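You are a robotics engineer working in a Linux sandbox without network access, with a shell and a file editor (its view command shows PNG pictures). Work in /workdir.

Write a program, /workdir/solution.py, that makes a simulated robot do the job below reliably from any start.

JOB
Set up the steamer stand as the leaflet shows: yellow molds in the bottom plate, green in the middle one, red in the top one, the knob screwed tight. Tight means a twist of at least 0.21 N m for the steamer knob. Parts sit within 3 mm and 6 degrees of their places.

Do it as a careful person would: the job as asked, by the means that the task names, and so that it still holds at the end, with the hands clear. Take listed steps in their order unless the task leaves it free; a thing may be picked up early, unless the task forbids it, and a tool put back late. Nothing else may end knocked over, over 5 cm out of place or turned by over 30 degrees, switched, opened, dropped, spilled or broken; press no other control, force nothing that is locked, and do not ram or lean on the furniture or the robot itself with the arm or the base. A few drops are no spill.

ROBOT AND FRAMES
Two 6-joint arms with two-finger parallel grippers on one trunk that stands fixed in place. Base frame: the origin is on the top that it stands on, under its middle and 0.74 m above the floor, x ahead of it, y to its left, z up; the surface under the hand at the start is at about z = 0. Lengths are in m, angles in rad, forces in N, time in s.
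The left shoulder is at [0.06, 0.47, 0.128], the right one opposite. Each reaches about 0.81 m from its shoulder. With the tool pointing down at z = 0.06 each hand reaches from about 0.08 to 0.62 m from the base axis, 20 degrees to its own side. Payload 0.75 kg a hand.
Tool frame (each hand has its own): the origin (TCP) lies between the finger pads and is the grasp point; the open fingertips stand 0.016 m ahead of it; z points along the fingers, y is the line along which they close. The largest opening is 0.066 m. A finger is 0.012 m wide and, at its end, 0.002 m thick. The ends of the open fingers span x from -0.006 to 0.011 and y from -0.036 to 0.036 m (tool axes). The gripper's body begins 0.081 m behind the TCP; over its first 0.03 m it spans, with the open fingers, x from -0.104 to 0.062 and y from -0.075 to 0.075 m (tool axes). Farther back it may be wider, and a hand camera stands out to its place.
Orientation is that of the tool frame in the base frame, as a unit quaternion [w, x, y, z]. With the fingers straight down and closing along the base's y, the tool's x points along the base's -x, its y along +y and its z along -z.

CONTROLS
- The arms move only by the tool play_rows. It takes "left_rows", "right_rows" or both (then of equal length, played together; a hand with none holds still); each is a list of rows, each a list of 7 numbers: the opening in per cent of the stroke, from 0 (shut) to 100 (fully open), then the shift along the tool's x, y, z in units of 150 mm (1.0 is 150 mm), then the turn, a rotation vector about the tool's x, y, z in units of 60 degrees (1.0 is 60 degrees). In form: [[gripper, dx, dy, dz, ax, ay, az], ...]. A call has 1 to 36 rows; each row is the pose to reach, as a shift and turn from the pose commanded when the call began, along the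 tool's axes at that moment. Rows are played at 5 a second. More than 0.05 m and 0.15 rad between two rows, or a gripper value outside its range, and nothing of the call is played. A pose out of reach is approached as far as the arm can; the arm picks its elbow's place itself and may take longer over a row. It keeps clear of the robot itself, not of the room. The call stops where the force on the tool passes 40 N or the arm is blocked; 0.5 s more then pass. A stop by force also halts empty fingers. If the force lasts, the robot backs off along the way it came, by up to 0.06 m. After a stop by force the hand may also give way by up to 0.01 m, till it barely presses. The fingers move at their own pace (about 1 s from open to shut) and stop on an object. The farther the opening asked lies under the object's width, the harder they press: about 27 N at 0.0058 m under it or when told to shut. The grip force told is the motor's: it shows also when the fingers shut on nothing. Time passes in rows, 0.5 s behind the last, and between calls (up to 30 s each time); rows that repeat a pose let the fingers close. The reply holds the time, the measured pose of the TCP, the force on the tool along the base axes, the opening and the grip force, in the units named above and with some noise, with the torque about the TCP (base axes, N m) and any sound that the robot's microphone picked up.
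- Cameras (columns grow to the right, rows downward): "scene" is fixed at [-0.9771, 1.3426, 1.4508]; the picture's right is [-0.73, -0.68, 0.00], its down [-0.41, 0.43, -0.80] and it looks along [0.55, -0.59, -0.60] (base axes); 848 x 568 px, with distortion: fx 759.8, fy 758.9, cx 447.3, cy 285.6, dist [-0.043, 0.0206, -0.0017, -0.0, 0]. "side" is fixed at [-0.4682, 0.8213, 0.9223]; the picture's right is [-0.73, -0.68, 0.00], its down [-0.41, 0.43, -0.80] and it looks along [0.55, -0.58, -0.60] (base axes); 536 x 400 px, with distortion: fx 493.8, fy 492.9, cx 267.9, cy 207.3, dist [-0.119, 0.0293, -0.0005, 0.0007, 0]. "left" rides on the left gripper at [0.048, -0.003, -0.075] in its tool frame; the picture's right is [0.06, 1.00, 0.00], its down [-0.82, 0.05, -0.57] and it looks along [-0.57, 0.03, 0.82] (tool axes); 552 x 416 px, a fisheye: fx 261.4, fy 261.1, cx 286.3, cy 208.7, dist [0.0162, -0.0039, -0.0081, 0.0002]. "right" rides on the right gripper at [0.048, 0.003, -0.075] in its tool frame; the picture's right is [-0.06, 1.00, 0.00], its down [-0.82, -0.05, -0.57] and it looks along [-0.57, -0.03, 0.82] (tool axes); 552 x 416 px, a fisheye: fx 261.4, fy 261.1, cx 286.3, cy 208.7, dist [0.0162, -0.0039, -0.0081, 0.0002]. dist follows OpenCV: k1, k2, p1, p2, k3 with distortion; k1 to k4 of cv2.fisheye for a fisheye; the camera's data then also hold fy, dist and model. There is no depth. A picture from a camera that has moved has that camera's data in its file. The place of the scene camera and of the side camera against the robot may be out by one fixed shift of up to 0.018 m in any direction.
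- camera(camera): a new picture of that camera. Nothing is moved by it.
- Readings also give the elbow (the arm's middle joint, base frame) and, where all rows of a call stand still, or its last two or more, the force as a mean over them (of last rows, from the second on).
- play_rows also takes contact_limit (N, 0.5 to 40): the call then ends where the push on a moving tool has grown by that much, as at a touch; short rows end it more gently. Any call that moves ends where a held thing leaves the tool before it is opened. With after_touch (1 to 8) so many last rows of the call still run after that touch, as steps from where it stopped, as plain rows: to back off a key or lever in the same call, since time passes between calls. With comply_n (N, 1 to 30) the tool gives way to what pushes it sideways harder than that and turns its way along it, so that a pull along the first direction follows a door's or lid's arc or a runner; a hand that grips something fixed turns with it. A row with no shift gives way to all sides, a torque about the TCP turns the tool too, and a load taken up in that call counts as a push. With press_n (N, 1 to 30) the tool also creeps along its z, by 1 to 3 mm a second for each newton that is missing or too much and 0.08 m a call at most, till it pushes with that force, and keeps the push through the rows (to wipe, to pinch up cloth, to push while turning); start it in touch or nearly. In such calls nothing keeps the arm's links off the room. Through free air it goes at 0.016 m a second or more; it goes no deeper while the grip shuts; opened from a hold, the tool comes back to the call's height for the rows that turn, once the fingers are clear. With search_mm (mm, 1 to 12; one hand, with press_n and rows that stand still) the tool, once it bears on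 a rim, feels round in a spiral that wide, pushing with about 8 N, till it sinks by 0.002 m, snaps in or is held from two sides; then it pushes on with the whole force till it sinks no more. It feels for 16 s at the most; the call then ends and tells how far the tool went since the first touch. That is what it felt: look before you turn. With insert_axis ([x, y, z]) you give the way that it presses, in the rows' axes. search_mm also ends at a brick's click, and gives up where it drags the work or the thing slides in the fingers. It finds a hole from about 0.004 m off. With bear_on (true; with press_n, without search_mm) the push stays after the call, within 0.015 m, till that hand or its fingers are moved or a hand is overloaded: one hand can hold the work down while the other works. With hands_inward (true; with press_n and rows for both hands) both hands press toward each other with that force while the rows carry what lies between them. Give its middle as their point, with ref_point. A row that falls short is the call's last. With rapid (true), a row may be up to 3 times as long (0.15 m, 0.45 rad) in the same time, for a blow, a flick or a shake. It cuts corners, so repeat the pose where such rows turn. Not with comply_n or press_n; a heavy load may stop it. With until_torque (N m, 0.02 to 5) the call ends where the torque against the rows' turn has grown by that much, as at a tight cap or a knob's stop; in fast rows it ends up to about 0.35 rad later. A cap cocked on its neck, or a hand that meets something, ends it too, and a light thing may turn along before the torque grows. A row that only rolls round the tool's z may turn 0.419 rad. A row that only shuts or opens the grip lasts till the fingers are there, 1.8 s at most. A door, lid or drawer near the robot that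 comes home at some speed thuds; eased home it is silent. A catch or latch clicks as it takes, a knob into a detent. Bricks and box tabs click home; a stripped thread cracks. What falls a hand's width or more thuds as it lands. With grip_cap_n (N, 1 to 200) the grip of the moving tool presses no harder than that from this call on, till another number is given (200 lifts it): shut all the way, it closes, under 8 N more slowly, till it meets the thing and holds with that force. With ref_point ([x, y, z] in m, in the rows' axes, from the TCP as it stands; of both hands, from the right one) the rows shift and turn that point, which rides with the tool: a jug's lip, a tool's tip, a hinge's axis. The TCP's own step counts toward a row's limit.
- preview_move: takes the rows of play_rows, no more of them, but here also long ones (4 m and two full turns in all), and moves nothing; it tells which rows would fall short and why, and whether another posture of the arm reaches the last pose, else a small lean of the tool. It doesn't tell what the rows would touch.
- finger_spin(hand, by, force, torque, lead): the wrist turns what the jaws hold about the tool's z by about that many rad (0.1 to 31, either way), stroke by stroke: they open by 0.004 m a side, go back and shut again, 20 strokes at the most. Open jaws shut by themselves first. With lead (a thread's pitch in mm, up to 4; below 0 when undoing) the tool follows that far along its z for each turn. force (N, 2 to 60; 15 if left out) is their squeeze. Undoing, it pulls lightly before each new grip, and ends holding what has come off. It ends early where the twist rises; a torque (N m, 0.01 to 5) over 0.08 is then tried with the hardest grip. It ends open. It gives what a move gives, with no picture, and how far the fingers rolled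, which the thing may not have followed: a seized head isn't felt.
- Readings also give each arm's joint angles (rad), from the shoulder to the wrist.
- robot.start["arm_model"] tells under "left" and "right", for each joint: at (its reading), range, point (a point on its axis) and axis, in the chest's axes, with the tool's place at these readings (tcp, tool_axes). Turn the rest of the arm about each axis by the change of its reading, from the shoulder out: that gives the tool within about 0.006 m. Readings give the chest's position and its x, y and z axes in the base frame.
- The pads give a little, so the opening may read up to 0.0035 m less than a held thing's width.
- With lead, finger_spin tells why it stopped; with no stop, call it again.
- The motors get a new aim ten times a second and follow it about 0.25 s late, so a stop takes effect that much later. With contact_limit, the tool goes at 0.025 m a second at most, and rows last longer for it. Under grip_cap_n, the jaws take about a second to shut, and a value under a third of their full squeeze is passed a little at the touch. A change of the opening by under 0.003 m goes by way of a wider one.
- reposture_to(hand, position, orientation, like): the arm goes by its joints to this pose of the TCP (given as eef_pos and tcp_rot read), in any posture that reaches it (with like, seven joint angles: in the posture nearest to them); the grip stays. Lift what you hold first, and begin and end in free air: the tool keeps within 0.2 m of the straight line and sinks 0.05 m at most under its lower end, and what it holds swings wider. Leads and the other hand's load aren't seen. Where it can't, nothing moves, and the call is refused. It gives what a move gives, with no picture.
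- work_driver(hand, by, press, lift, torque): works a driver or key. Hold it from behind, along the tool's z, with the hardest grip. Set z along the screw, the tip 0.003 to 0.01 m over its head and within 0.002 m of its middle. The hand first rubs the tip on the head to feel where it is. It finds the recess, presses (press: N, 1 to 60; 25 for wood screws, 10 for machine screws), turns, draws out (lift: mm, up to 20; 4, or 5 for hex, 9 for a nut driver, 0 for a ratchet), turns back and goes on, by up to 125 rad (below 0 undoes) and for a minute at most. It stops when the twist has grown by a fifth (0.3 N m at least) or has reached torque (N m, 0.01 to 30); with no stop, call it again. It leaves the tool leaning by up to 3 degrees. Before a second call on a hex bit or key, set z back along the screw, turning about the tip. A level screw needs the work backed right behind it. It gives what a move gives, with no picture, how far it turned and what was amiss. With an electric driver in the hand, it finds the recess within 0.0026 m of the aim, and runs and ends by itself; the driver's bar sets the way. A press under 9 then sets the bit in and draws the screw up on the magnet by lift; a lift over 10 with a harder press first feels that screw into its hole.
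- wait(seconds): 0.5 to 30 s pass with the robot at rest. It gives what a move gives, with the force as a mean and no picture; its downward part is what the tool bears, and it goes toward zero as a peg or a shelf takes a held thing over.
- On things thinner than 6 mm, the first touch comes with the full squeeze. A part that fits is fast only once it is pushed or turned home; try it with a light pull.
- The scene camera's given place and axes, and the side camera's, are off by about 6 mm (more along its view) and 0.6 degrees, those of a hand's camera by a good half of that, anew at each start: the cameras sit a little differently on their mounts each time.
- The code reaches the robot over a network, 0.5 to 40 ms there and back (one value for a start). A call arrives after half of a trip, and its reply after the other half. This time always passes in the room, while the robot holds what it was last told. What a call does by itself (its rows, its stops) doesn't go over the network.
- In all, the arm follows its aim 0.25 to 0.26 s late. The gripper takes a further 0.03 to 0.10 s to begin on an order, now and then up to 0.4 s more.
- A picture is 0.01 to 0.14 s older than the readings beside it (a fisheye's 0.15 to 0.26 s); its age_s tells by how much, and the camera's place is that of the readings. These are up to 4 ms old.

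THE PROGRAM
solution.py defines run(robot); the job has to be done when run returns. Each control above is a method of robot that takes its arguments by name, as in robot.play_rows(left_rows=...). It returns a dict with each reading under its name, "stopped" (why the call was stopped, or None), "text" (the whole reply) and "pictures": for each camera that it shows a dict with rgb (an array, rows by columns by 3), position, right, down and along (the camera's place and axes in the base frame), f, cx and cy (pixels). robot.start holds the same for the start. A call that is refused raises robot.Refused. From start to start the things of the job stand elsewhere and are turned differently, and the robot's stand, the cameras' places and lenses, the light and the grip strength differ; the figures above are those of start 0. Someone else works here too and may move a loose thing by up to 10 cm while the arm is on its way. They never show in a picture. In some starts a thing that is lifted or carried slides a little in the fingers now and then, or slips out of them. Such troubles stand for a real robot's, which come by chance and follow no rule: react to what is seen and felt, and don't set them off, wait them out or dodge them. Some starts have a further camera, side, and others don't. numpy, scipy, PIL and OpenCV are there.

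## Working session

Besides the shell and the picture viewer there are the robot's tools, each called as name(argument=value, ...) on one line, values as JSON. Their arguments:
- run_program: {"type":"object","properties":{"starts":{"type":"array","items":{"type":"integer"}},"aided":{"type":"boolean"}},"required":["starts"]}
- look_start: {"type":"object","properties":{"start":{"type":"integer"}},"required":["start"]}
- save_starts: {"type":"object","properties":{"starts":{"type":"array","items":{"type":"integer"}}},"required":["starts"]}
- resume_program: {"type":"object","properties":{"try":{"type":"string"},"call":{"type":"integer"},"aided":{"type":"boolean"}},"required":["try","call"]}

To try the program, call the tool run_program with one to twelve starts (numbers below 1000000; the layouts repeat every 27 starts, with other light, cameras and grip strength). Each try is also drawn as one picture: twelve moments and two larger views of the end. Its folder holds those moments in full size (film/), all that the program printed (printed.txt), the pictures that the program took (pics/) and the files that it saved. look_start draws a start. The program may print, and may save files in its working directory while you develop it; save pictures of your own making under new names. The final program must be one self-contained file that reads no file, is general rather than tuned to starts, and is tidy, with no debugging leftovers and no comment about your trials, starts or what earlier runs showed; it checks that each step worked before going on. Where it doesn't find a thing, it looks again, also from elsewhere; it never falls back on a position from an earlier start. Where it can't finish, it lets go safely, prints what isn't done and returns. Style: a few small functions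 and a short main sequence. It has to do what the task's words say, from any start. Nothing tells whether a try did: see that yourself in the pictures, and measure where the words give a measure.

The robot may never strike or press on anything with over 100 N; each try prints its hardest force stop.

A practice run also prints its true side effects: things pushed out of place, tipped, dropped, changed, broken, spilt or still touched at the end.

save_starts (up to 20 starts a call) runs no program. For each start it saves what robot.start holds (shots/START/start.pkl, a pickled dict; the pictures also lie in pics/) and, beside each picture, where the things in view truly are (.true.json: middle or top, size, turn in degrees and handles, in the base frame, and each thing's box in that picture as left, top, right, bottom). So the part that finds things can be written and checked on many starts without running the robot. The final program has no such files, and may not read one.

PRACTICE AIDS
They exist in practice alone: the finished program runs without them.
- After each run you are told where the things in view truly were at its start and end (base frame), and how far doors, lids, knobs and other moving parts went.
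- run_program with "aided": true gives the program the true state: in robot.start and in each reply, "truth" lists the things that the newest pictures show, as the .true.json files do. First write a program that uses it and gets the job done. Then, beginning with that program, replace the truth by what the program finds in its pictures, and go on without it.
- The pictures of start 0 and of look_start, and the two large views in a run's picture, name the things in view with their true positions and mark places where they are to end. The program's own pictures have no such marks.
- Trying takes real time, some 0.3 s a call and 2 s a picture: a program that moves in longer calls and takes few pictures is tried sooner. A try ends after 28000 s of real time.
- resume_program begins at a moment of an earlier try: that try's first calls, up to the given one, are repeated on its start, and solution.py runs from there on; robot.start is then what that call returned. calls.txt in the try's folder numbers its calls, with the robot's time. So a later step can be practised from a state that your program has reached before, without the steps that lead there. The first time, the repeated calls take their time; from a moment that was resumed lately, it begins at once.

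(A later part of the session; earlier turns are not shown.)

run_program(starts=[277,93,166,189,191,194,198,199,205,209,211,215], aided=true)

```text
start 277: the program ran to its end; ended at 1344 s after 635 calls; force stops 0; side effects: none; picture: runs/031_start277/film.png
truly, at the start (base frame, m): steamer foot middle [0.197, -0.049, 0.091], turned 129.0 degrees; steamer plate middle [0.276, 0.344, 0.033], turned -90.0 degrees; batter mold middle [0.2, -0.196, 0.014], turned -90.0 degrees; batter mold middle [0.34, -0.344, 0.024], turned -90.0 degrees; batter mold middle [0.41, -0.277, 0.024], turned -90.0 degrees; steamer plate middle [0.276, 0.196, 0.033], turned -90.0 degrees; batter mold middle [0.206, -0.273, 0.018], turned -19.0 degrees; batter mold middle [0.34, -0.21, 0.024], turned -90.0 degrees; batter mold middle [0.41, -0.344, 0.024], turned -90.0 degrees; steamer plate middle [0.406, 0.27, 0.033], turned -30.0 degrees; batter mold middle [0.27, -0.344, 0.024], turned -90.0 degrees; batter mold middle [0.34, -0.277, 0.024], turned -90.0 degrees; batter mold middle [0.41, -0.21, 0.024], turned -90.0 degrees; steamer knob middle [0.34, -0.415, 0.028], turned -90.0 degrees; steamer mold board middle [0.34, -0.31, 0.005], turned -90.0 degrees; steamer stand leaflet middle [0.606, 0.004, 0.133], turned -90.0 degrees
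truly, at the end (base frame, m): steamer foot middle [0.24, 0.037, 0.091], turned 136.0 degrees; steamer plate middle [0.24, 0.037, 0.142], turned -23.0 degrees; batter mold middle [0.216, 0.068, 0.032], turned -71.0 degrees; batter mold middle [0.224, 0.0, 0.032], turned 70.0 degrees; batter mold middle [0.28, 0.042, 0.032], turned 101.0 degrees; steamer plate middle [0.24, 0.037, 0.052], turned -23.0 degrees; batter mold middle [0.224, 0.0, 0.077], turned -97.0 degrees; batter mold middle [0.216, 0.068, 0.077], turned -65.0 degrees; batter mold middle [0.281, 0.042, 0.077], turned 77.0 degrees; steamer plate middle [0.24, 0.037, 0.097], turned -143.0 degrees; batter mold middle [0.225, 0.0, 0.122], turned -150.0 degrees; batter mold middle [0.28, 0.041, 0.122], turned -65.0 degrees; batter mold middle [0.217, 0.069, 0.122], turned -74.0 degrees; steamer knob middle [0.24, 0.037, 0.182], turned -3.0 degrees; steamer mold board middle [0.34, -0.31, 0.005], turned -90.0 degrees; steamer plate board middle [0.34, 0.27, 0.005], turned -90.0 degrees

start 93: the program ran to its end; ended at 1542 s after 712 calls; force stops 4, the hardest at 40 N; side effects: none; picture: runs/031_start93/film.png
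truly, at the start (base frame, m): steamer foot middle [0.407, -0.057, 0.091], turned -32.0 degrees; steamer plate middle [0.245, 0.402, 0.033], turned 15.0 degrees; batter mold middle [0.253, -0.23, 0.024], turned -84.0 degrees; batter mold middle [0.337, -0.356, 0.024], turned -84.0 degrees; batter mold middle [0.399, -0.281, 0.024], turned -84.0 degrees; steamer plate middle [0.193, 0.198, 0.031], turned -21.0 degrees; batter mold middle [0.26, -0.296, 0.024], turned -84.0 degrees; batter mold middle [0.322, -0.222, 0.024], turned -84.0 degrees; batter mold middle [0.425, -0.343, 0.024], turned -92.0 degrees; steamer plate middle [0.469, 0.319, 0.033], turned -89.0 degrees; batter mold middle [0.267, -0.363, 0.024], turned -84.0 degrees; batter mold middle [0.33, -0.289, 0.024], turned -84.0 degrees; batter mold middle [0.392, -0.215, 0.024], turned -84.0 degrees; steamer knob middle [0.344, -0.426, 0.028], turned -84.0 degrees; steamer stand leaflet middle [0.609, -0.044, 0.133], turned -89.0 degrees; steamer mold board middle [0.333, -0.322, 0.005], turned -84.0 degrees
truly, at the end (base frame, m): steamer foot middle [0.27, 0.042, 0.091], turned -96.0 degrees; steamer plate middle [0.27, 0.041, 0.142], turned 84.0 degrees; batter mold middle [0.253, 0.078, 0.032], turned -83.0 degrees; batter mold middle [0.247, 0.008, 0.032], turned -167.0 degrees; batter mold middle [0.309, 0.039, 0.033], turned 70.0 degrees; steamer plate middle [0.269, 0.042, 0.052], turned 85.0 degrees; batter mold middle [0.246, 0.008, 0.077], turned -17.0 degrees; batter mold middle [0.255, 0.078, 0.077], turned -71.0 degrees; batter mold middle [0.31, 0.038, 0.077], turned 64.0 degrees; steamer plate middle [0.27, 0.041, 0.097], turned -35.0 degrees; batter mold middle [0.247, 0.008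, 0.122], turned 40.0 degrees; batter mold middle [0.31, 0.037, 0.122], turned -49.0 degrees; batter mold middle [0.252, 0.077, 0.122], turned -72.0 degrees; steamer knob middle [0.27, 0.042, 0.182], turned 46.0 degrees; steamer mold board middle [0.333, -0.322, 0.005], turned -84.0 degrees; steamer plate board middle [0.34, 0.302, 0.005], turned -90.0 degrees
Trouble: the left arm stopped: stopped in row 10 (left hand): the force on the tool passed its limit at 40 N (the readings are from after the stop); the commanded pose is now the measured one
Trouble: the left arm stopped: stopped in row 16 (left hand): the force on the tool passed its limit at 40 N (the readings are from after the stop); the commanded pose is now the measured one
Trouble: the left arm stopped: stopped in row 8 (left hand): the force on the tool passed its limit at 40 N (the readings are from after the stop); the commanded pose is now the measured one
Trouble: the left arm stopped: stopped in row 6 (left hand): the force on the tool passed its limit at 40 N (the readings are from after the stop); the commanded pose is now the measured one

start 166: the program ran to its end; ended at 1508 s after 710 calls; force stops 0; side effects: none; picture: runs/031_start166/film.png
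truly, at the start (base frame, m): steamer foot middle [0.176, 0.076, 0.091], turned 109.0 degrees; steamer plate middle [0.226, 0.394, 0.033], turned -90.0 degrees; batter mold middle [0.166, -0.129, 0.024], turned 174.0 degrees; batter mold middle [0.253, -0.285, 0.024], turned -98.0 degrees; batter mold middle [0.387, -0.231, 0.018], turned 167.0 degrees; steamer plate middle [0.226, 0.246, 0.033], turned -90.0 degrees; batter mold middle [0.192, -0.209, 0.024], turned -98.0 degrees; batter mold middle [0.271, -0.152, 0.024], turned -98.0 degrees; batter mold middle [0.322, -0.295, 0.024], turned -98.0 degrees; steamer plate middle [0.356, 0.32, 0.033], turned -30.0 degrees; batter mold middle [0.183, -0.276, 0.024], turned -98.0 degrees; batter mold middle [0.262, -0.219, 0.024], turned -98.0 degrees; batter mold middle [0.34, -0.162, 0.024], turned -98.0 degrees; steamer knob middle [0.243, -0.356, 0.028], turned -98.0 degrees; steamer stand leaflet middle [0.567, 0.016, 0.133], turned -89.0 degrees; steamer mold board middle [0.257, -0.252, 0.005], turned -98.0 degrees
truly, at the end (base frame, m): steamer foot middle [0.266, 0.032, 0.091], turned 93.0 degrees; steamer plate middle [0.266, 0.032, 0.142], turned -33.0 degrees; batter mold middle [0.249, 0.067, 0.033], turned 164.0 degrees; batter mold middle [0.306, 0.028, 0.032], turned 79.0 degrees; batter mold middle [0.244, -0.001, 0.032], turned -165.0 degrees; steamer plate middle [0.266, 0.032, 0.052], turned -34.0 degrees; batter mold middle [0.306, 0.029, 0.077], turned 32.0 degrees; batter mold middle [0.249, 0.068, 0.077], turned 140.0 degrees; batter mold middle [0.244, -0.002, 0.077], turned -111.0 degrees; steamer plate middle [0.266, 0.032, 0.097], turned -154.0 degrees; batter mold middle [0.244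, -0.002, 0.122], turned 165.0 degrees; batter mold middle [0.306, 0.03, 0.122], turned -100.0 degrees; batter mold middle [0.247, 0.067, 0.122], turned -92.0 degrees; steamer knob middle [0.266, 0.032, 0.182], turned 138.0 degrees; steamer plate board middle [0.29, 0.32, 0.005], turned -90.0 degrees; steamer mold board middle [0.257, -0.252, 0.005], turned -98.0 degrees
Trouble: the foot has left its place

start 189: the program ran to its end; ended at 1359 s after 638 calls; force stops 0; side effects: none; picture: runs/031_start189/film.png
truly, at the start (base frame, m): steamer foot middle [0.223, 0.068, 0.091], turned 30.0 degrees; steamer plate middle [0.217, 0.468, 0.033], turned -179.0 degrees; batter mold middle [0.245, -0.1, 0.024], turned -95.0 degrees; batter mold middle [0.302, -0.24, 0.024], turned -95.0 degrees; batter mold middle [0.378, -0.18, 0.024], turned -95.0 degrees; steamer plate middle [0.201, 0.259, 0.033], turned 29.0 degrees; batter mold middle [0.239, -0.167, 0.024], turned -95.0 degrees; batter mold middle [0.315, -0.107, 0.024], turned -95.0 degrees; batter mold middle [0.372, -0.247, 0.024], turned -95.0 degrees; steamer plate middle [0.399, 0.347, 0.033], turned -32.0 degrees; batter mold middle [0.233, -0.234, 0.024], turned -95.0 degrees; batter mold middle [0.309, -0.174, 0.024], turned -95.0 degrees; batter mold middle [0.404, -0.101, 0.024], turned -109.0 degrees; steamer knob middle [0.296, -0.311, 0.028], turned -95.0 degrees; steamer mold board middle [0.306, -0.207, 0.005], turned -95.0 degrees; steamer plate board middle [0.333, 0.349, 0.005], turned -92.0 degrees
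truly, at the end (base frame, m): steamer foot middle [0.236, 0.053, 0.091], turned 32.0 degrees; steamer plate middle [0.237, 0.053, 0.142], turned -17.0 degrees; batter mold middle [0.21, 0.082, 0.032], turned -64.0 degrees; batter mold middle [0.223, 0.015, 0.033], turned 73.0 degrees; batter mold middle [0.275, 0.06, 0.033], turned 58.0 degrees; steamer plate middle [0.236, 0.052, 0.052], turned 101.0 degrees; batter mold middle [0.275, 0.062, 0.077], turned 77.0 degrees; batter mold middle [0.209, 0.083, 0.077], turned 162.0 degrees; batter mold middle [0.225, 0.016, 0.077], turned -30.0 degrees; steamer plate middle [0.237, 0.053, 0.097], turned -17.0 degrees; batter mold middle [0.226, 0.016, 0.122], turned -141.0 degrees; batter mold middle [0.275, 0.063, 0.122], turned -102.0 degrees; batter mold middle [0.209, 0.082, 0.122], turned -97.0 degrees; steamer knob middle [0.236, 0.053, 0.182], turned -160.0 degrees; steamer plate board middle [0.333, 0.349, 0.005], turned -92.0 degrees; steamer mold board middle [0.306, -0.207, 0.005], turned -95.0 degrees

start 191: the program ran to its end; ended at 1356 s after 661 calls; force stops 0; side effects: none; picture: runs/031_start191/film.png
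truly, at the start (base frame, m): steamer foot middle [0.241, 0.049, 0.091], turned 8.0 degrees; steamer plate middle [0.276, 0.394, 0.033], turned -90.0 degrees; batter mold middle [0.179, -0.148, 0.014], turned -100.0 degrees; batter mold middle [0.343, -0.297, 0.024], turned -87.0 degrees; batter mold middle [0.41, -0.226, 0.024], turned -87.0 degrees; steamer plate middle [0.186, 0.225, 0.03], turned 101.0 degrees; batter mold middle [0.27, -0.234, 0.024], turned -87.0 degrees; batter mold middle [0.336, -0.163, 0.024], turned -87.0 degrees; batter mold middle [0.413, -0.293, 0.024], turned -87.0 degrees; steamer plate middle [0.406, 0.32, 0.033], turned -30.0 degrees; batter mold middle [0.274, -0.301, 0.024], turned -87.0 degrees; batter mold middle [0.34, -0.23, 0.024], turned -87.0 degrees; batter mold middle [0.406, -0.159, 0.024], turned -87.0 degrees; steamer knob middle [0.347, -0.368, 0.028], turned -87.0 degrees; steamer mold board middle [0.342, -0.263, 0.005], turned -87.0 degrees; steamer plate board middle [0.34, 0.32, 0.005], turned -90.0 degrees
truly, at the end (base frame, m): steamer foot middle [0.248, 0.045, 0.091], turned -7.0 degrees; steamer plate middle [0.248, 0.045, 0.142], turned -35.0 degrees; batter mold middle [0.231, 0.081, 0.032], turned 154.0 degrees; batter mold middle [0.225, 0.012, 0.033], turned 50.0 degrees; batter mold middle [0.288, 0.043, 0.032], turned -42.0 degrees; steamer plate middle [0.248, 0.045, 0.052], turned -155.0 degrees; batter mold middle [0.288, 0.042, 0.077], turned 46.0 degrees; batter mold middle [0.231, 0.08, 0.077], turned -81.0 degrees; batter mold middle [0.225, 0.012, 0.077], turned 28.0 degrees; steamer plate middle [0.248, 0.045, 0.097], turned -154.0 degrees; batter mold middle [0.226, 0.013, 0.122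], turned 20.0 degrees; batter mold middle [0.288, 0.043, 0.122], turned -82.0 degrees; batter mold middle [0.232, 0.081, 0.122], turned -74.0 degrees; steamer knob middle [0.248, 0.045, 0.182], turned 1.0 degrees; steamer plate board middle [0.34, 0.32, 0.005], turned -90.0 degrees; steamer mold board middle [0.342, -0.263, 0.005], turned -87.0 degrees

start 194: the program ran to its end; ended at 1450 s after 694 calls; force stops 0; side effects: none; picture: runs/031_start194/film.png
truly, at the start (base frame, m): steamer foot middle [0.303, 0.082, 0.091], turned 51.0 degrees; steamer plate middle [0.276, 0.444, 0.033], turned -90.0 degrees; batter mold middle [0.248, -0.098, 0.024], turned -90.0 degrees; batter mold middle [0.319, -0.232, 0.024], turned -90.0 degrees; batter mold middle [0.441, -0.16, 0.018], turned -81.0 degrees; steamer plate middle [0.276, 0.296, 0.033], turned -90.0 degrees; batter mold middle [0.194, -0.158, 0.018], turned 21.0 degrees; batter mold middle [0.318, -0.098, 0.024], turned -90.0 degrees; batter mold middle [0.405, -0.229, 0.024], turned 109.0 degrees; steamer plate middle [0.406, 0.37, 0.033], turned -30.0 degrees; batter mold middle [0.249, -0.232, 0.024], turned -90.0 degrees; batter mold middle [0.318, -0.165, 0.024], turned -90.0 degrees; batter mold middle [0.388, -0.098, 0.024], turned -90.0 degrees; steamer knob middle [0.319, -0.303, 0.028], turned -90.0 degrees; steamer plate board middle [0.34, 0.37, 0.005], turned -90.0 degrees; steamer mold board middle [0.319, -0.198, 0.005], turned -90.0 degrees
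truly, at the end (base frame, m): steamer foot middle [0.258, 0.05, 0.091], turned 28.0 degrees; steamer plate middle [0.257, 0.049, 0.142], turned -28.0 degrees; batter mold middle [0.236, 0.083, 0.032], turned -116.0 degrees; batter mold middle [0.297, 0.051, 0.032], turned 44.0 degrees; batter mold middle [0.238, 0.015, 0.032], turned 25.0 degrees; steamer plate middle [0.257, 0.049, 0.052], turned -28.0 degrees; batter mold middle [0.239, 0.014, 0.077], turned -100.0 degrees; batter mold middle [0.236, 0.084, 0.077], turned -87.0 degrees; batter mold middle [0.297, 0.05, 0.077], turned -92.0 degrees; steamer plate middle [0.258, 0.049, 0.097], turned -28.0 degrees; batter mold middle [0.238, 0.014, 0.122], turned -138.0 degrees; batter mold middle [0.296, 0.051, 0.122], turned -80.0 degrees; batter mold middle [0.235, 0.083, 0.122], turned -70.0 degrees; steamer knob middle [0.258, 0.05, 0.182], turned -37.0 degrees; steamer plate board middle [0.34, 0.37, 0.005], turned -90.0 degrees; steamer mold board middle [0.319, -0.198, 0.005], turned -90.0 degrees
Trouble: the foot has left its place

start 198: the program ran to its end; ended at 1693 s after 801 calls; force stops 0; side effects: none; picture: runs/031_start198/film.png
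truly, at the start (base frame, m): steamer foot middle [0.319, -0.005, 0.091], turned 71.0 degrees; steamer plate middle [0.223, 0.427, 0.033], turned 3.0 degrees; batter mold middle [0.196, -0.145, 0.019], turned -53.0 degrees; batter mold middle [0.315, -0.289, 0.024], turned -91.0 degrees; batter mold middle [0.443, -0.218, 0.018], turned -93.0 degrees; steamer plate middle [0.282, 0.252, 0.033], turned -86.0 degrees; batter mold middle [0.246, -0.221, 0.024], turned -91.0 degrees; batter mold middle [0.317, -0.155, 0.024], turned -91.0 degrees; batter mold middle [0.385, -0.29, 0.024], turned -91.0 degrees; steamer plate middle [0.407, 0.335, 0.033], turned -26.0 degrees; batter mold middle [0.245, -0.288, 0.024], turned -91.0 degrees; batter mold middle [0.316, -0.222, 0.024], turned -91.0 degrees; batter mold middle [0.442, -0.162, 0.018], turned -7.0 degrees; steamer knob middle [0.315, -0.36, 0.028], turned -91.0 degrees; steamer mold board middle [0.316, -0.255, 0.005], turned -91.0 degrees; steamer plate board middle [0.341, 0.33, 0.005], turned -86.0 degrees
truly, at the end (base frame, m): steamer foot middle [0.266, 0.042, 0.091], turned 49.0 degrees; steamer plate middle [0.266, 0.042, 0.142], turned -156.0 degrees; batter mold middle [0.305, 0.039, 0.032], turned -103.0 degrees; batter mold middle [0.242, 0.01, 0.032], turned 56.0 degrees; batter mold middle [0.25, 0.079, 0.033], turned -128.0 degrees; steamer plate middle [0.266, 0.042, 0.052], turned -36.0 degrees; batter mold middle [0.306, 0.038, 0.077], turned 43.0 degrees; batter mold middle [0.249, 0.078, 0.077], turned -78.0 degrees; batter mold middle [0.242, 0.01, 0.077], turned 62.0 degrees; steamer plate middle [0.266, 0.042, 0.097], turned -36.0 degrees; batter mold middle [0.306, 0.038, 0.122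], turned 73.0 degrees; batter mold middle [0.249, 0.078, 0.122], turned -78.0 degrees; batter mold middle [0.243, 0.01, 0.122], turned 80.0 degrees; steamer knob middle [0.266, 0.042, 0.182], turned -136.0 degrees; steamer mold board middle [0.316, -0.255, 0.005], turned -91.0 degrees; steamer plate board middle [0.341, 0.33, 0.005], turned -86.0 degrees
Trouble: the yellow mold does not sit in its hole
Trouble: the right hand has no room

start 199: the program ran to its end; ended at 1356 s after 629 calls; force stops 0; side effects: none; picture: runs/031_start199/film.png
truly, at the start (base frame, m): steamer foot middle [0.349, -0.003, 0.091], turned -153.0 degrees; steamer plate middle [0.211, 0.444, 0.033], turned 93.0 degrees; batter mold middle [0.27, -0.141, 0.024], turned -96.0 degrees; batter mold middle [0.326, -0.282, 0.024], turned -96.0 degrees; batter mold middle [0.441, -0.223, 0.024], turned -41.0 degrees; steamer plate middle [0.301, 0.216, 0.032], turned -4.0 degrees; batter mold middle [0.263, -0.208, 0.024], turned -96.0 degrees; batter mold middle [0.34, -0.149, 0.024], turned -96.0 degrees; batter mold middle [0.396, -0.289, 0.024], turned -96.0 degrees; steamer plate middle [0.475, 0.397, 0.033], turned 83.0 degrees; batter mold middle [0.256, -0.275, 0.024], turned -96.0 degrees; batter mold middle [0.333, -0.215, 0.024], turned -96.0 degrees; batter mold middle [0.467, -0.151, 0.018], turned 98.0 degrees; steamer knob middle [0.337, -0.346, 0.028], turned 38.0 degrees; steamer mold board middle [0.329, -0.248, 0.005], turned -96.0 degrees; steamer stand leaflet middle [0.612, 0.043, 0.133], turned -92.0 degrees
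truly, at the end (base frame, m): steamer foot middle [0.259, 0.05, 0.091], turned -161.0 degrees; steamer plate middle [0.26, 0.051, 0.142], turned -148.0 degrees; batter mold middle [0.238, 0.084, 0.033], turned -85.0 degrees; batter mold middle [0.241, 0.014, 0.032], turned 56.0 degrees; batter mold middle [0.3, 0.051, 0.032], turned 112.0 degrees; steamer plate middle [0.26, 0.05, 0.052], turned 94.0 degrees; batter mold middle [0.3, 0.053, 0.077], turned 43.0 degrees; batter mold middle [0.237, 0.084, 0.077], turned -85.0 degrees; batter mold middle [0.241, 0.014, 0.077], turned 21.0 degrees; steamer plate middle [0.26, 0.05, 0.097], turned 93.0 degrees; batter mold middle [0.3, 0.052, 0.122], turned -95.0 degrees; batter mold middle [0.238, 0.084, 0.122], turned 164.0 degrees; batter mold middle [0.241, 0.015, 0.122], turned 149.0 degrees; steamer knob middle [0.259, 0.05, 0.182], turned 7.0 degrees; steamer mold board middle [0.329, -0.248, 0.005], turned -96.0 degrees; steamer plate board middle [0.348, 0.369, 0.005], turned -87.0 degrees

start 205: the program ran to its end; ended at 1377 s after 646 calls; force stops 0; side effects: none; picture: runs/031_start205/film.png
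truly, at the start (base frame, m): steamer foot middle [0.358, -0.009, 0.091], turned 67.0 degrees; steamer plate middle [0.276, 0.394, 0.033], turned -90.0 degrees; batter mold middle [0.273, -0.159, 0.024], turned -101.0 degrees; batter mold middle [0.316, -0.304, 0.024], turned -101.0 degrees; batter mold middle [0.43, -0.252, 0.024], turned -98.0 degrees; steamer plate middle [0.276, 0.246, 0.033], turned -90.0 degrees; batter mold middle [0.26, -0.225, 0.024], turned -101.0 degrees; batter mold middle [0.342, -0.172, 0.024], turned -101.0 degrees; batter mold middle [0.385, -0.317, 0.024], turned -101.0 degrees; steamer plate middle [0.406, 0.32, 0.033], turned -30.0 degrees; batter mold middle [0.248, -0.29, 0.024], turned -101.0 degrees; batter mold middle [0.329, -0.238, 0.024], turned -101.0 degrees; batter mold middle [0.411, -0.186, 0.024], turned -101.0 degrees; steamer knob middle [0.303, -0.374, 0.028], turned -101.0 degrees; steamer mold board middle [0.323, -0.271, 0.005], turned -101.0 degrees; steamer stand leaflet middle [0.612, 0.021, 0.133], turned -88.0 degrees
truly, at the end (base frame, m): steamer foot middle [0.252, 0.036, 0.091], turned 63.0 degrees; steamer plate middle [0.252, 0.036, 0.142], turned -24.0 degrees; batter mold middle [0.228, 0.07, 0.033], turned 153.0 degrees; batter mold middle [0.235, 0.0, 0.033], turned 34.0 degrees; batter mold middle [0.292, 0.041, 0.032], turned 65.0 degrees; steamer plate middle [0.252, 0.037, 0.052], turned -24.0 degrees; batter mold middle [0.228, 0.068, 0.077], turned 149.0 degrees; batter mold middle [0.292, 0.041, 0.077], turned -91.0 degrees; batter mold middle [0.235, -0.001, 0.077], turned 32.0 degrees; steamer plate middle [0.252, 0.036, 0.097], turned -144.0 degrees; batter mold middle [0.237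, 0.0, 0.122], turned 3.0 degrees; batter mold middle [0.292, 0.041, 0.122], turned -76.0 degrees; batter mold middle [0.228, 0.069, 0.122], turned -76.0 degrees; steamer knob middle [0.252, 0.036, 0.182], turned 14.0 degrees; steamer mold board middle [0.323, -0.271, 0.005], turned -101.0 degrees; steamer plate board middle [0.34, 0.32, 0.005], turned -90.0 degrees

start 209: the program ran to its end; ended at 1334 s after 645 calls; force stops 0; side effects: none; picture: runs/031_start209/film.png
truly, at the start (base frame, m): steamer foot middle [0.204, 0.01, 0.091], turned 40.0 degrees; steamer plate middle [0.276, 0.394, 0.033], turned -90.0 degrees; batter mold middle [0.24, -0.152, 0.024], turned -95.0 degrees; batter mold middle [0.298, -0.291, 0.024], turned -95.0 degrees; batter mold middle [0.374, -0.231, 0.024], turned -95.0 degrees; steamer plate middle [0.276, 0.246, 0.033], turned -90.0 degrees; batter mold middle [0.234, -0.219, 0.024], turned -95.0 degrees; batter mold middle [0.31, -0.158, 0.024], turned -95.0 degrees; batter mold middle [0.368, -0.297, 0.024], turned -95.0 degrees; steamer plate middle [0.406, 0.32, 0.033], turned -30.0 degrees; batter mold middle [0.229, -0.285, 0.024], turned -95.0 degrees; batter mold middle [0.304, -0.225, 0.024], turned -95.0 degrees; batter mold middle [0.379, -0.164, 0.024], turned -95.0 degrees; steamer knob middle [0.292, -0.362, 0.028], turned -95.0 degrees; steamer mold board middle [0.301, -0.257, 0.005], turned -95.0 degrees; steamer stand leaflet middle [0.605, 0.03, 0.133], turned -90.0 degrees
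truly, at the end (base frame, m): steamer foot middle [0.243, 0.042, 0.091], turned 34.0 degrees; steamer plate middle [0.243, 0.042, 0.142], turned -23.0 degrees; batter mold middle [0.22, 0.074, 0.032], turned 145.0 degrees; batter mold middle [0.227, 0.005, 0.033], turned -57.0 degrees; batter mold middle [0.283, 0.046, 0.033], turned -43.0 degrees; steamer plate middle [0.243, 0.042, 0.052], turned -24.0 degrees; batter mold middle [0.283, 0.047, 0.077], turned -89.0 degrees; batter mold middle [0.22, 0.073, 0.077], turned -76.0 degrees; batter mold middle [0.228, 0.005, 0.077], turned 30.0 degrees; steamer plate middle [0.244, 0.042, 0.097], turned -143.0 degrees; batter mold middle [0.283, 0.046, 0.122], turned 83.0 degrees; batter mold middle [0.219, 0.074, 0.122], turned -49.0 degrees; batter mold middle [0.227, 0.006, 0.122], turned -4.0 degrees; steamer knob middle [0.243, 0.042, 0.182], turned 150.0 degrees; steamer mold board middle [0.301, -0.257, 0.005], turned -95.0 degrees; steamer plate board middle [0.34, 0.32, 0.005], turned -90.0 degrees

start 211: the program ran to its end; ended at 1331 s after 643 calls; force stops 0; side effects: none; picture: runs/031_start211/film.png
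truly, at the start (base frame, m): steamer foot middle [0.344, 0.046, 0.091], turned -138.0 degrees; steamer plate middle [0.218, 0.463, 0.033], turned 78.0 degrees; batter mold middle [0.199, -0.125, 0.014], turned -98.0 degrees; batter mold middle [0.33, -0.272, 0.024], turned -91.0 degrees; batter mold middle [0.401, -0.207, 0.024], turned -91.0 degrees; steamer plate middle [0.276, 0.246, 0.033], turned -90.0 degrees; batter mold middle [0.261, -0.204, 0.024], turned -91.0 degrees; batter mold middle [0.332, -0.138, 0.024], turned -91.0 degrees; batter mold middle [0.4, -0.274, 0.024], turned -91.0 degrees; steamer plate middle [0.406, 0.32, 0.033], turned -30.0 degrees; batter mold middle [0.26, -0.271, 0.024], turned -91.0 degrees; batter mold middle [0.331, -0.205, 0.024], turned -91.0 degrees; batter mold middle [0.402, -0.14, 0.024], turned -91.0 degrees; steamer knob middle [0.329, -0.343, 0.028], turned -91.0 degrees; steamer mold board middle [0.331, -0.238, 0.005], turned -91.0 degrees; steamer plate board middle [0.34, 0.32, 0.005], turned -90.0 degrees
truly, at the end (base frame, m): steamer foot middle [0.258, 0.047, 0.091], turned -142.0 degrees; steamer plate middle [0.258, 0.046, 0.142], turned -147.0 degrees; batter mold middle [0.237, 0.081, 0.032], turned 144.0 degrees; batter mold middle [0.238, 0.012, 0.032], turned 30.0 degrees; batter mold middle [0.298, 0.047, 0.032], turned 22.0 degrees; steamer plate middle [0.258, 0.046, 0.052], turned -29.0 degrees; batter mold middle [0.298, 0.049, 0.077], turned 51.0 degrees; batter mold middle [0.236, 0.08, 0.077], turned -77.0 degrees; batter mold middle [0.24, 0.012, 0.077], turned -15.0 degrees; steamer plate middle [0.258, 0.047, 0.097], turned -147.0 degrees; batter mold middle [0.298, 0.047, 0.122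], turned 78.0 degrees; batter mold middle [0.24, 0.011, 0.122], turned 12.0 degrees; batter mold middle [0.236, 0.079, 0.122], turned -77.0 degrees; steamer knob middle [0.258, 0.047, 0.182], turned -37.0 degrees; steamer plate board middle [0.34, 0.32, 0.005], turned -90.0 degrees; steamer mold board middle [0.331, -0.238, 0.005], turned -91.0 degrees

start 215: the program ran to its end; ended at 1371 s after 656 calls; force stops 0; side effects: none; picture: runs/031_start215/film.png
truly, at the start (base frame, m): steamer foot middle [0.285, 0.004, 0.091], turned -66.0 degrees; steamer plate middle [0.276, 0.344, 0.033], turned -90.0 degrees; batter mold middle [0.177, -0.171, 0.014], turned 65.0 degrees; batter mold middle [0.349, -0.351, 0.024], turned 59.0 degrees; batter mold middle [0.413, -0.289, 0.024], turned -92.0 degrees; steamer plate middle [0.276, 0.196, 0.033], turned -90.0 degrees; batter mold middle [0.217, -0.281, 0.018], turned -138.0 degrees; batter mold middle [0.345, -0.22, 0.024], turned -92.0 degrees; batter mold middle [0.411, -0.356, 0.024], turned -92.0 degrees; steamer plate middle [0.406, 0.27, 0.033], turned -30.0 degrees; batter mold middle [0.271, -0.352, 0.024], turned -92.0 degrees; batter mold middle [0.343, -0.287, 0.024], turned -92.0 degrees; batter mold middle [0.415, -0.222, 0.024], turned -92.0 degrees; steamer knob middle [0.339, -0.425, 0.028], turned -92.0 degrees; steamer stand leaflet middle [0.613, 0.032, 0.133], turned -89.0 degrees; steamer plate board middle [0.34, 0.27, 0.005], turned -90.0 degrees
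truly, at the end (base frame, m): steamer foot middle [0.263, 0.044, 0.091], turned -70.0 degrees; steamer plate middle [0.263, 0.044, 0.142], turned -25.0 degrees; batter mold middle [0.239, 0.076, 0.032], turned 42.0 degrees; batter mold middle [0.246, 0.007, 0.033], turned 56.0 degrees; batter mold middle [0.303, 0.047, 0.032], turned 54.0 degrees; steamer plate middle [0.263, 0.044, 0.052], turned -24.0 degrees; batter mold middle [0.303, 0.047, 0.077], turned 172.0 degrees; batter mold middle [0.239, 0.077, 0.077], turned -85.0 degrees; batter mold middle [0.247, 0.007, 0.077], turned -78.0 degrees; steamer plate middle [0.263, 0.044, 0.097], turned -144.0 degrees; batter mold middle [0.246, 0.007, 0.122], turned 27.0 degrees; batter mold middle [0.303, 0.047, 0.122], turned -77.0 degrees; batter mold middle [0.24, 0.076, 0.122], turned -32.0 degrees; steamer knob middle [0.263, 0.044, 0.182], turned -139.0 degrees; steamer plate board middle [0.34, 0.27, 0.005], turned -90.0 degrees; steamer mold board middle [0.342, -0.32, 0.005], turned -92.0 degrees
```

```bash
cd /workdir; ls; cat build.sh final.sh sum.sh tr.sh; wc -l src/*.py dev/log.py
```

```text
build.sh
dev
final.sh
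old
pics
runs
shots
solution.py
src
start0
sum.sh
tr.sh
#!/bin/sh
cd /workdir; cat src/*.py dev/log.py $1 > solution.py; python3 -m py_compile solution.py; rm -rf __pycache__
#!/bin/sh
cd /workdir; cat src/*.py | grep -vE "^ *trace\(" > solution.py; python3 -m py_compile solution.py; rm -rf __pycache__
#!/bin/sh
date; for d in /workdir/runs/$1*; do echo $(basename $d) $(grep TROUBLE $d/trace.txt | cut -d' ' -f1 | uniq); grep -E "CRASH|Error" $d/trace.txt | cut -c1-170; grep -E "END p|END  k" $d/trace.txt | cut -c5- | tr '\n' ' '; grep "END  m" $d/trace.txt | tr ';' '\n' | grep -vE "r(38|39|40|41|42) z(32|33|77|78|122|123) t[01]$" | tr '\n' ';'; echo; echo ' line' $(grep ' line ' $d/trace.txt | awk '{printf "%.0f ",$3}'); grep torques $d/trace.txt | tr -s ' '; done
#!/bin/sh
awk -v a=$2 -v b=$3 '$1>=a && $1<=b' /workdir/runs/$1/trace.txt | grep -vE " seen |^END|${4:-XXX}" | sed 's/in hand \([a-z ]*\)\[.*slid/in hand \1 slid/; s/seated.*off/seated off/; s/ mold//' | tr -s ' ' | cut -c1-130
  100 src/a_geometry.py
  129 src/b_view.py
  102 src/c_models.py
  240 src/d_arm.py
  113 src/e_parts.py
  172 src/f_bench.py
  285 src/g_steps.py
   28 src/z_main.py
   40 dev/log.py
 1209 total
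```

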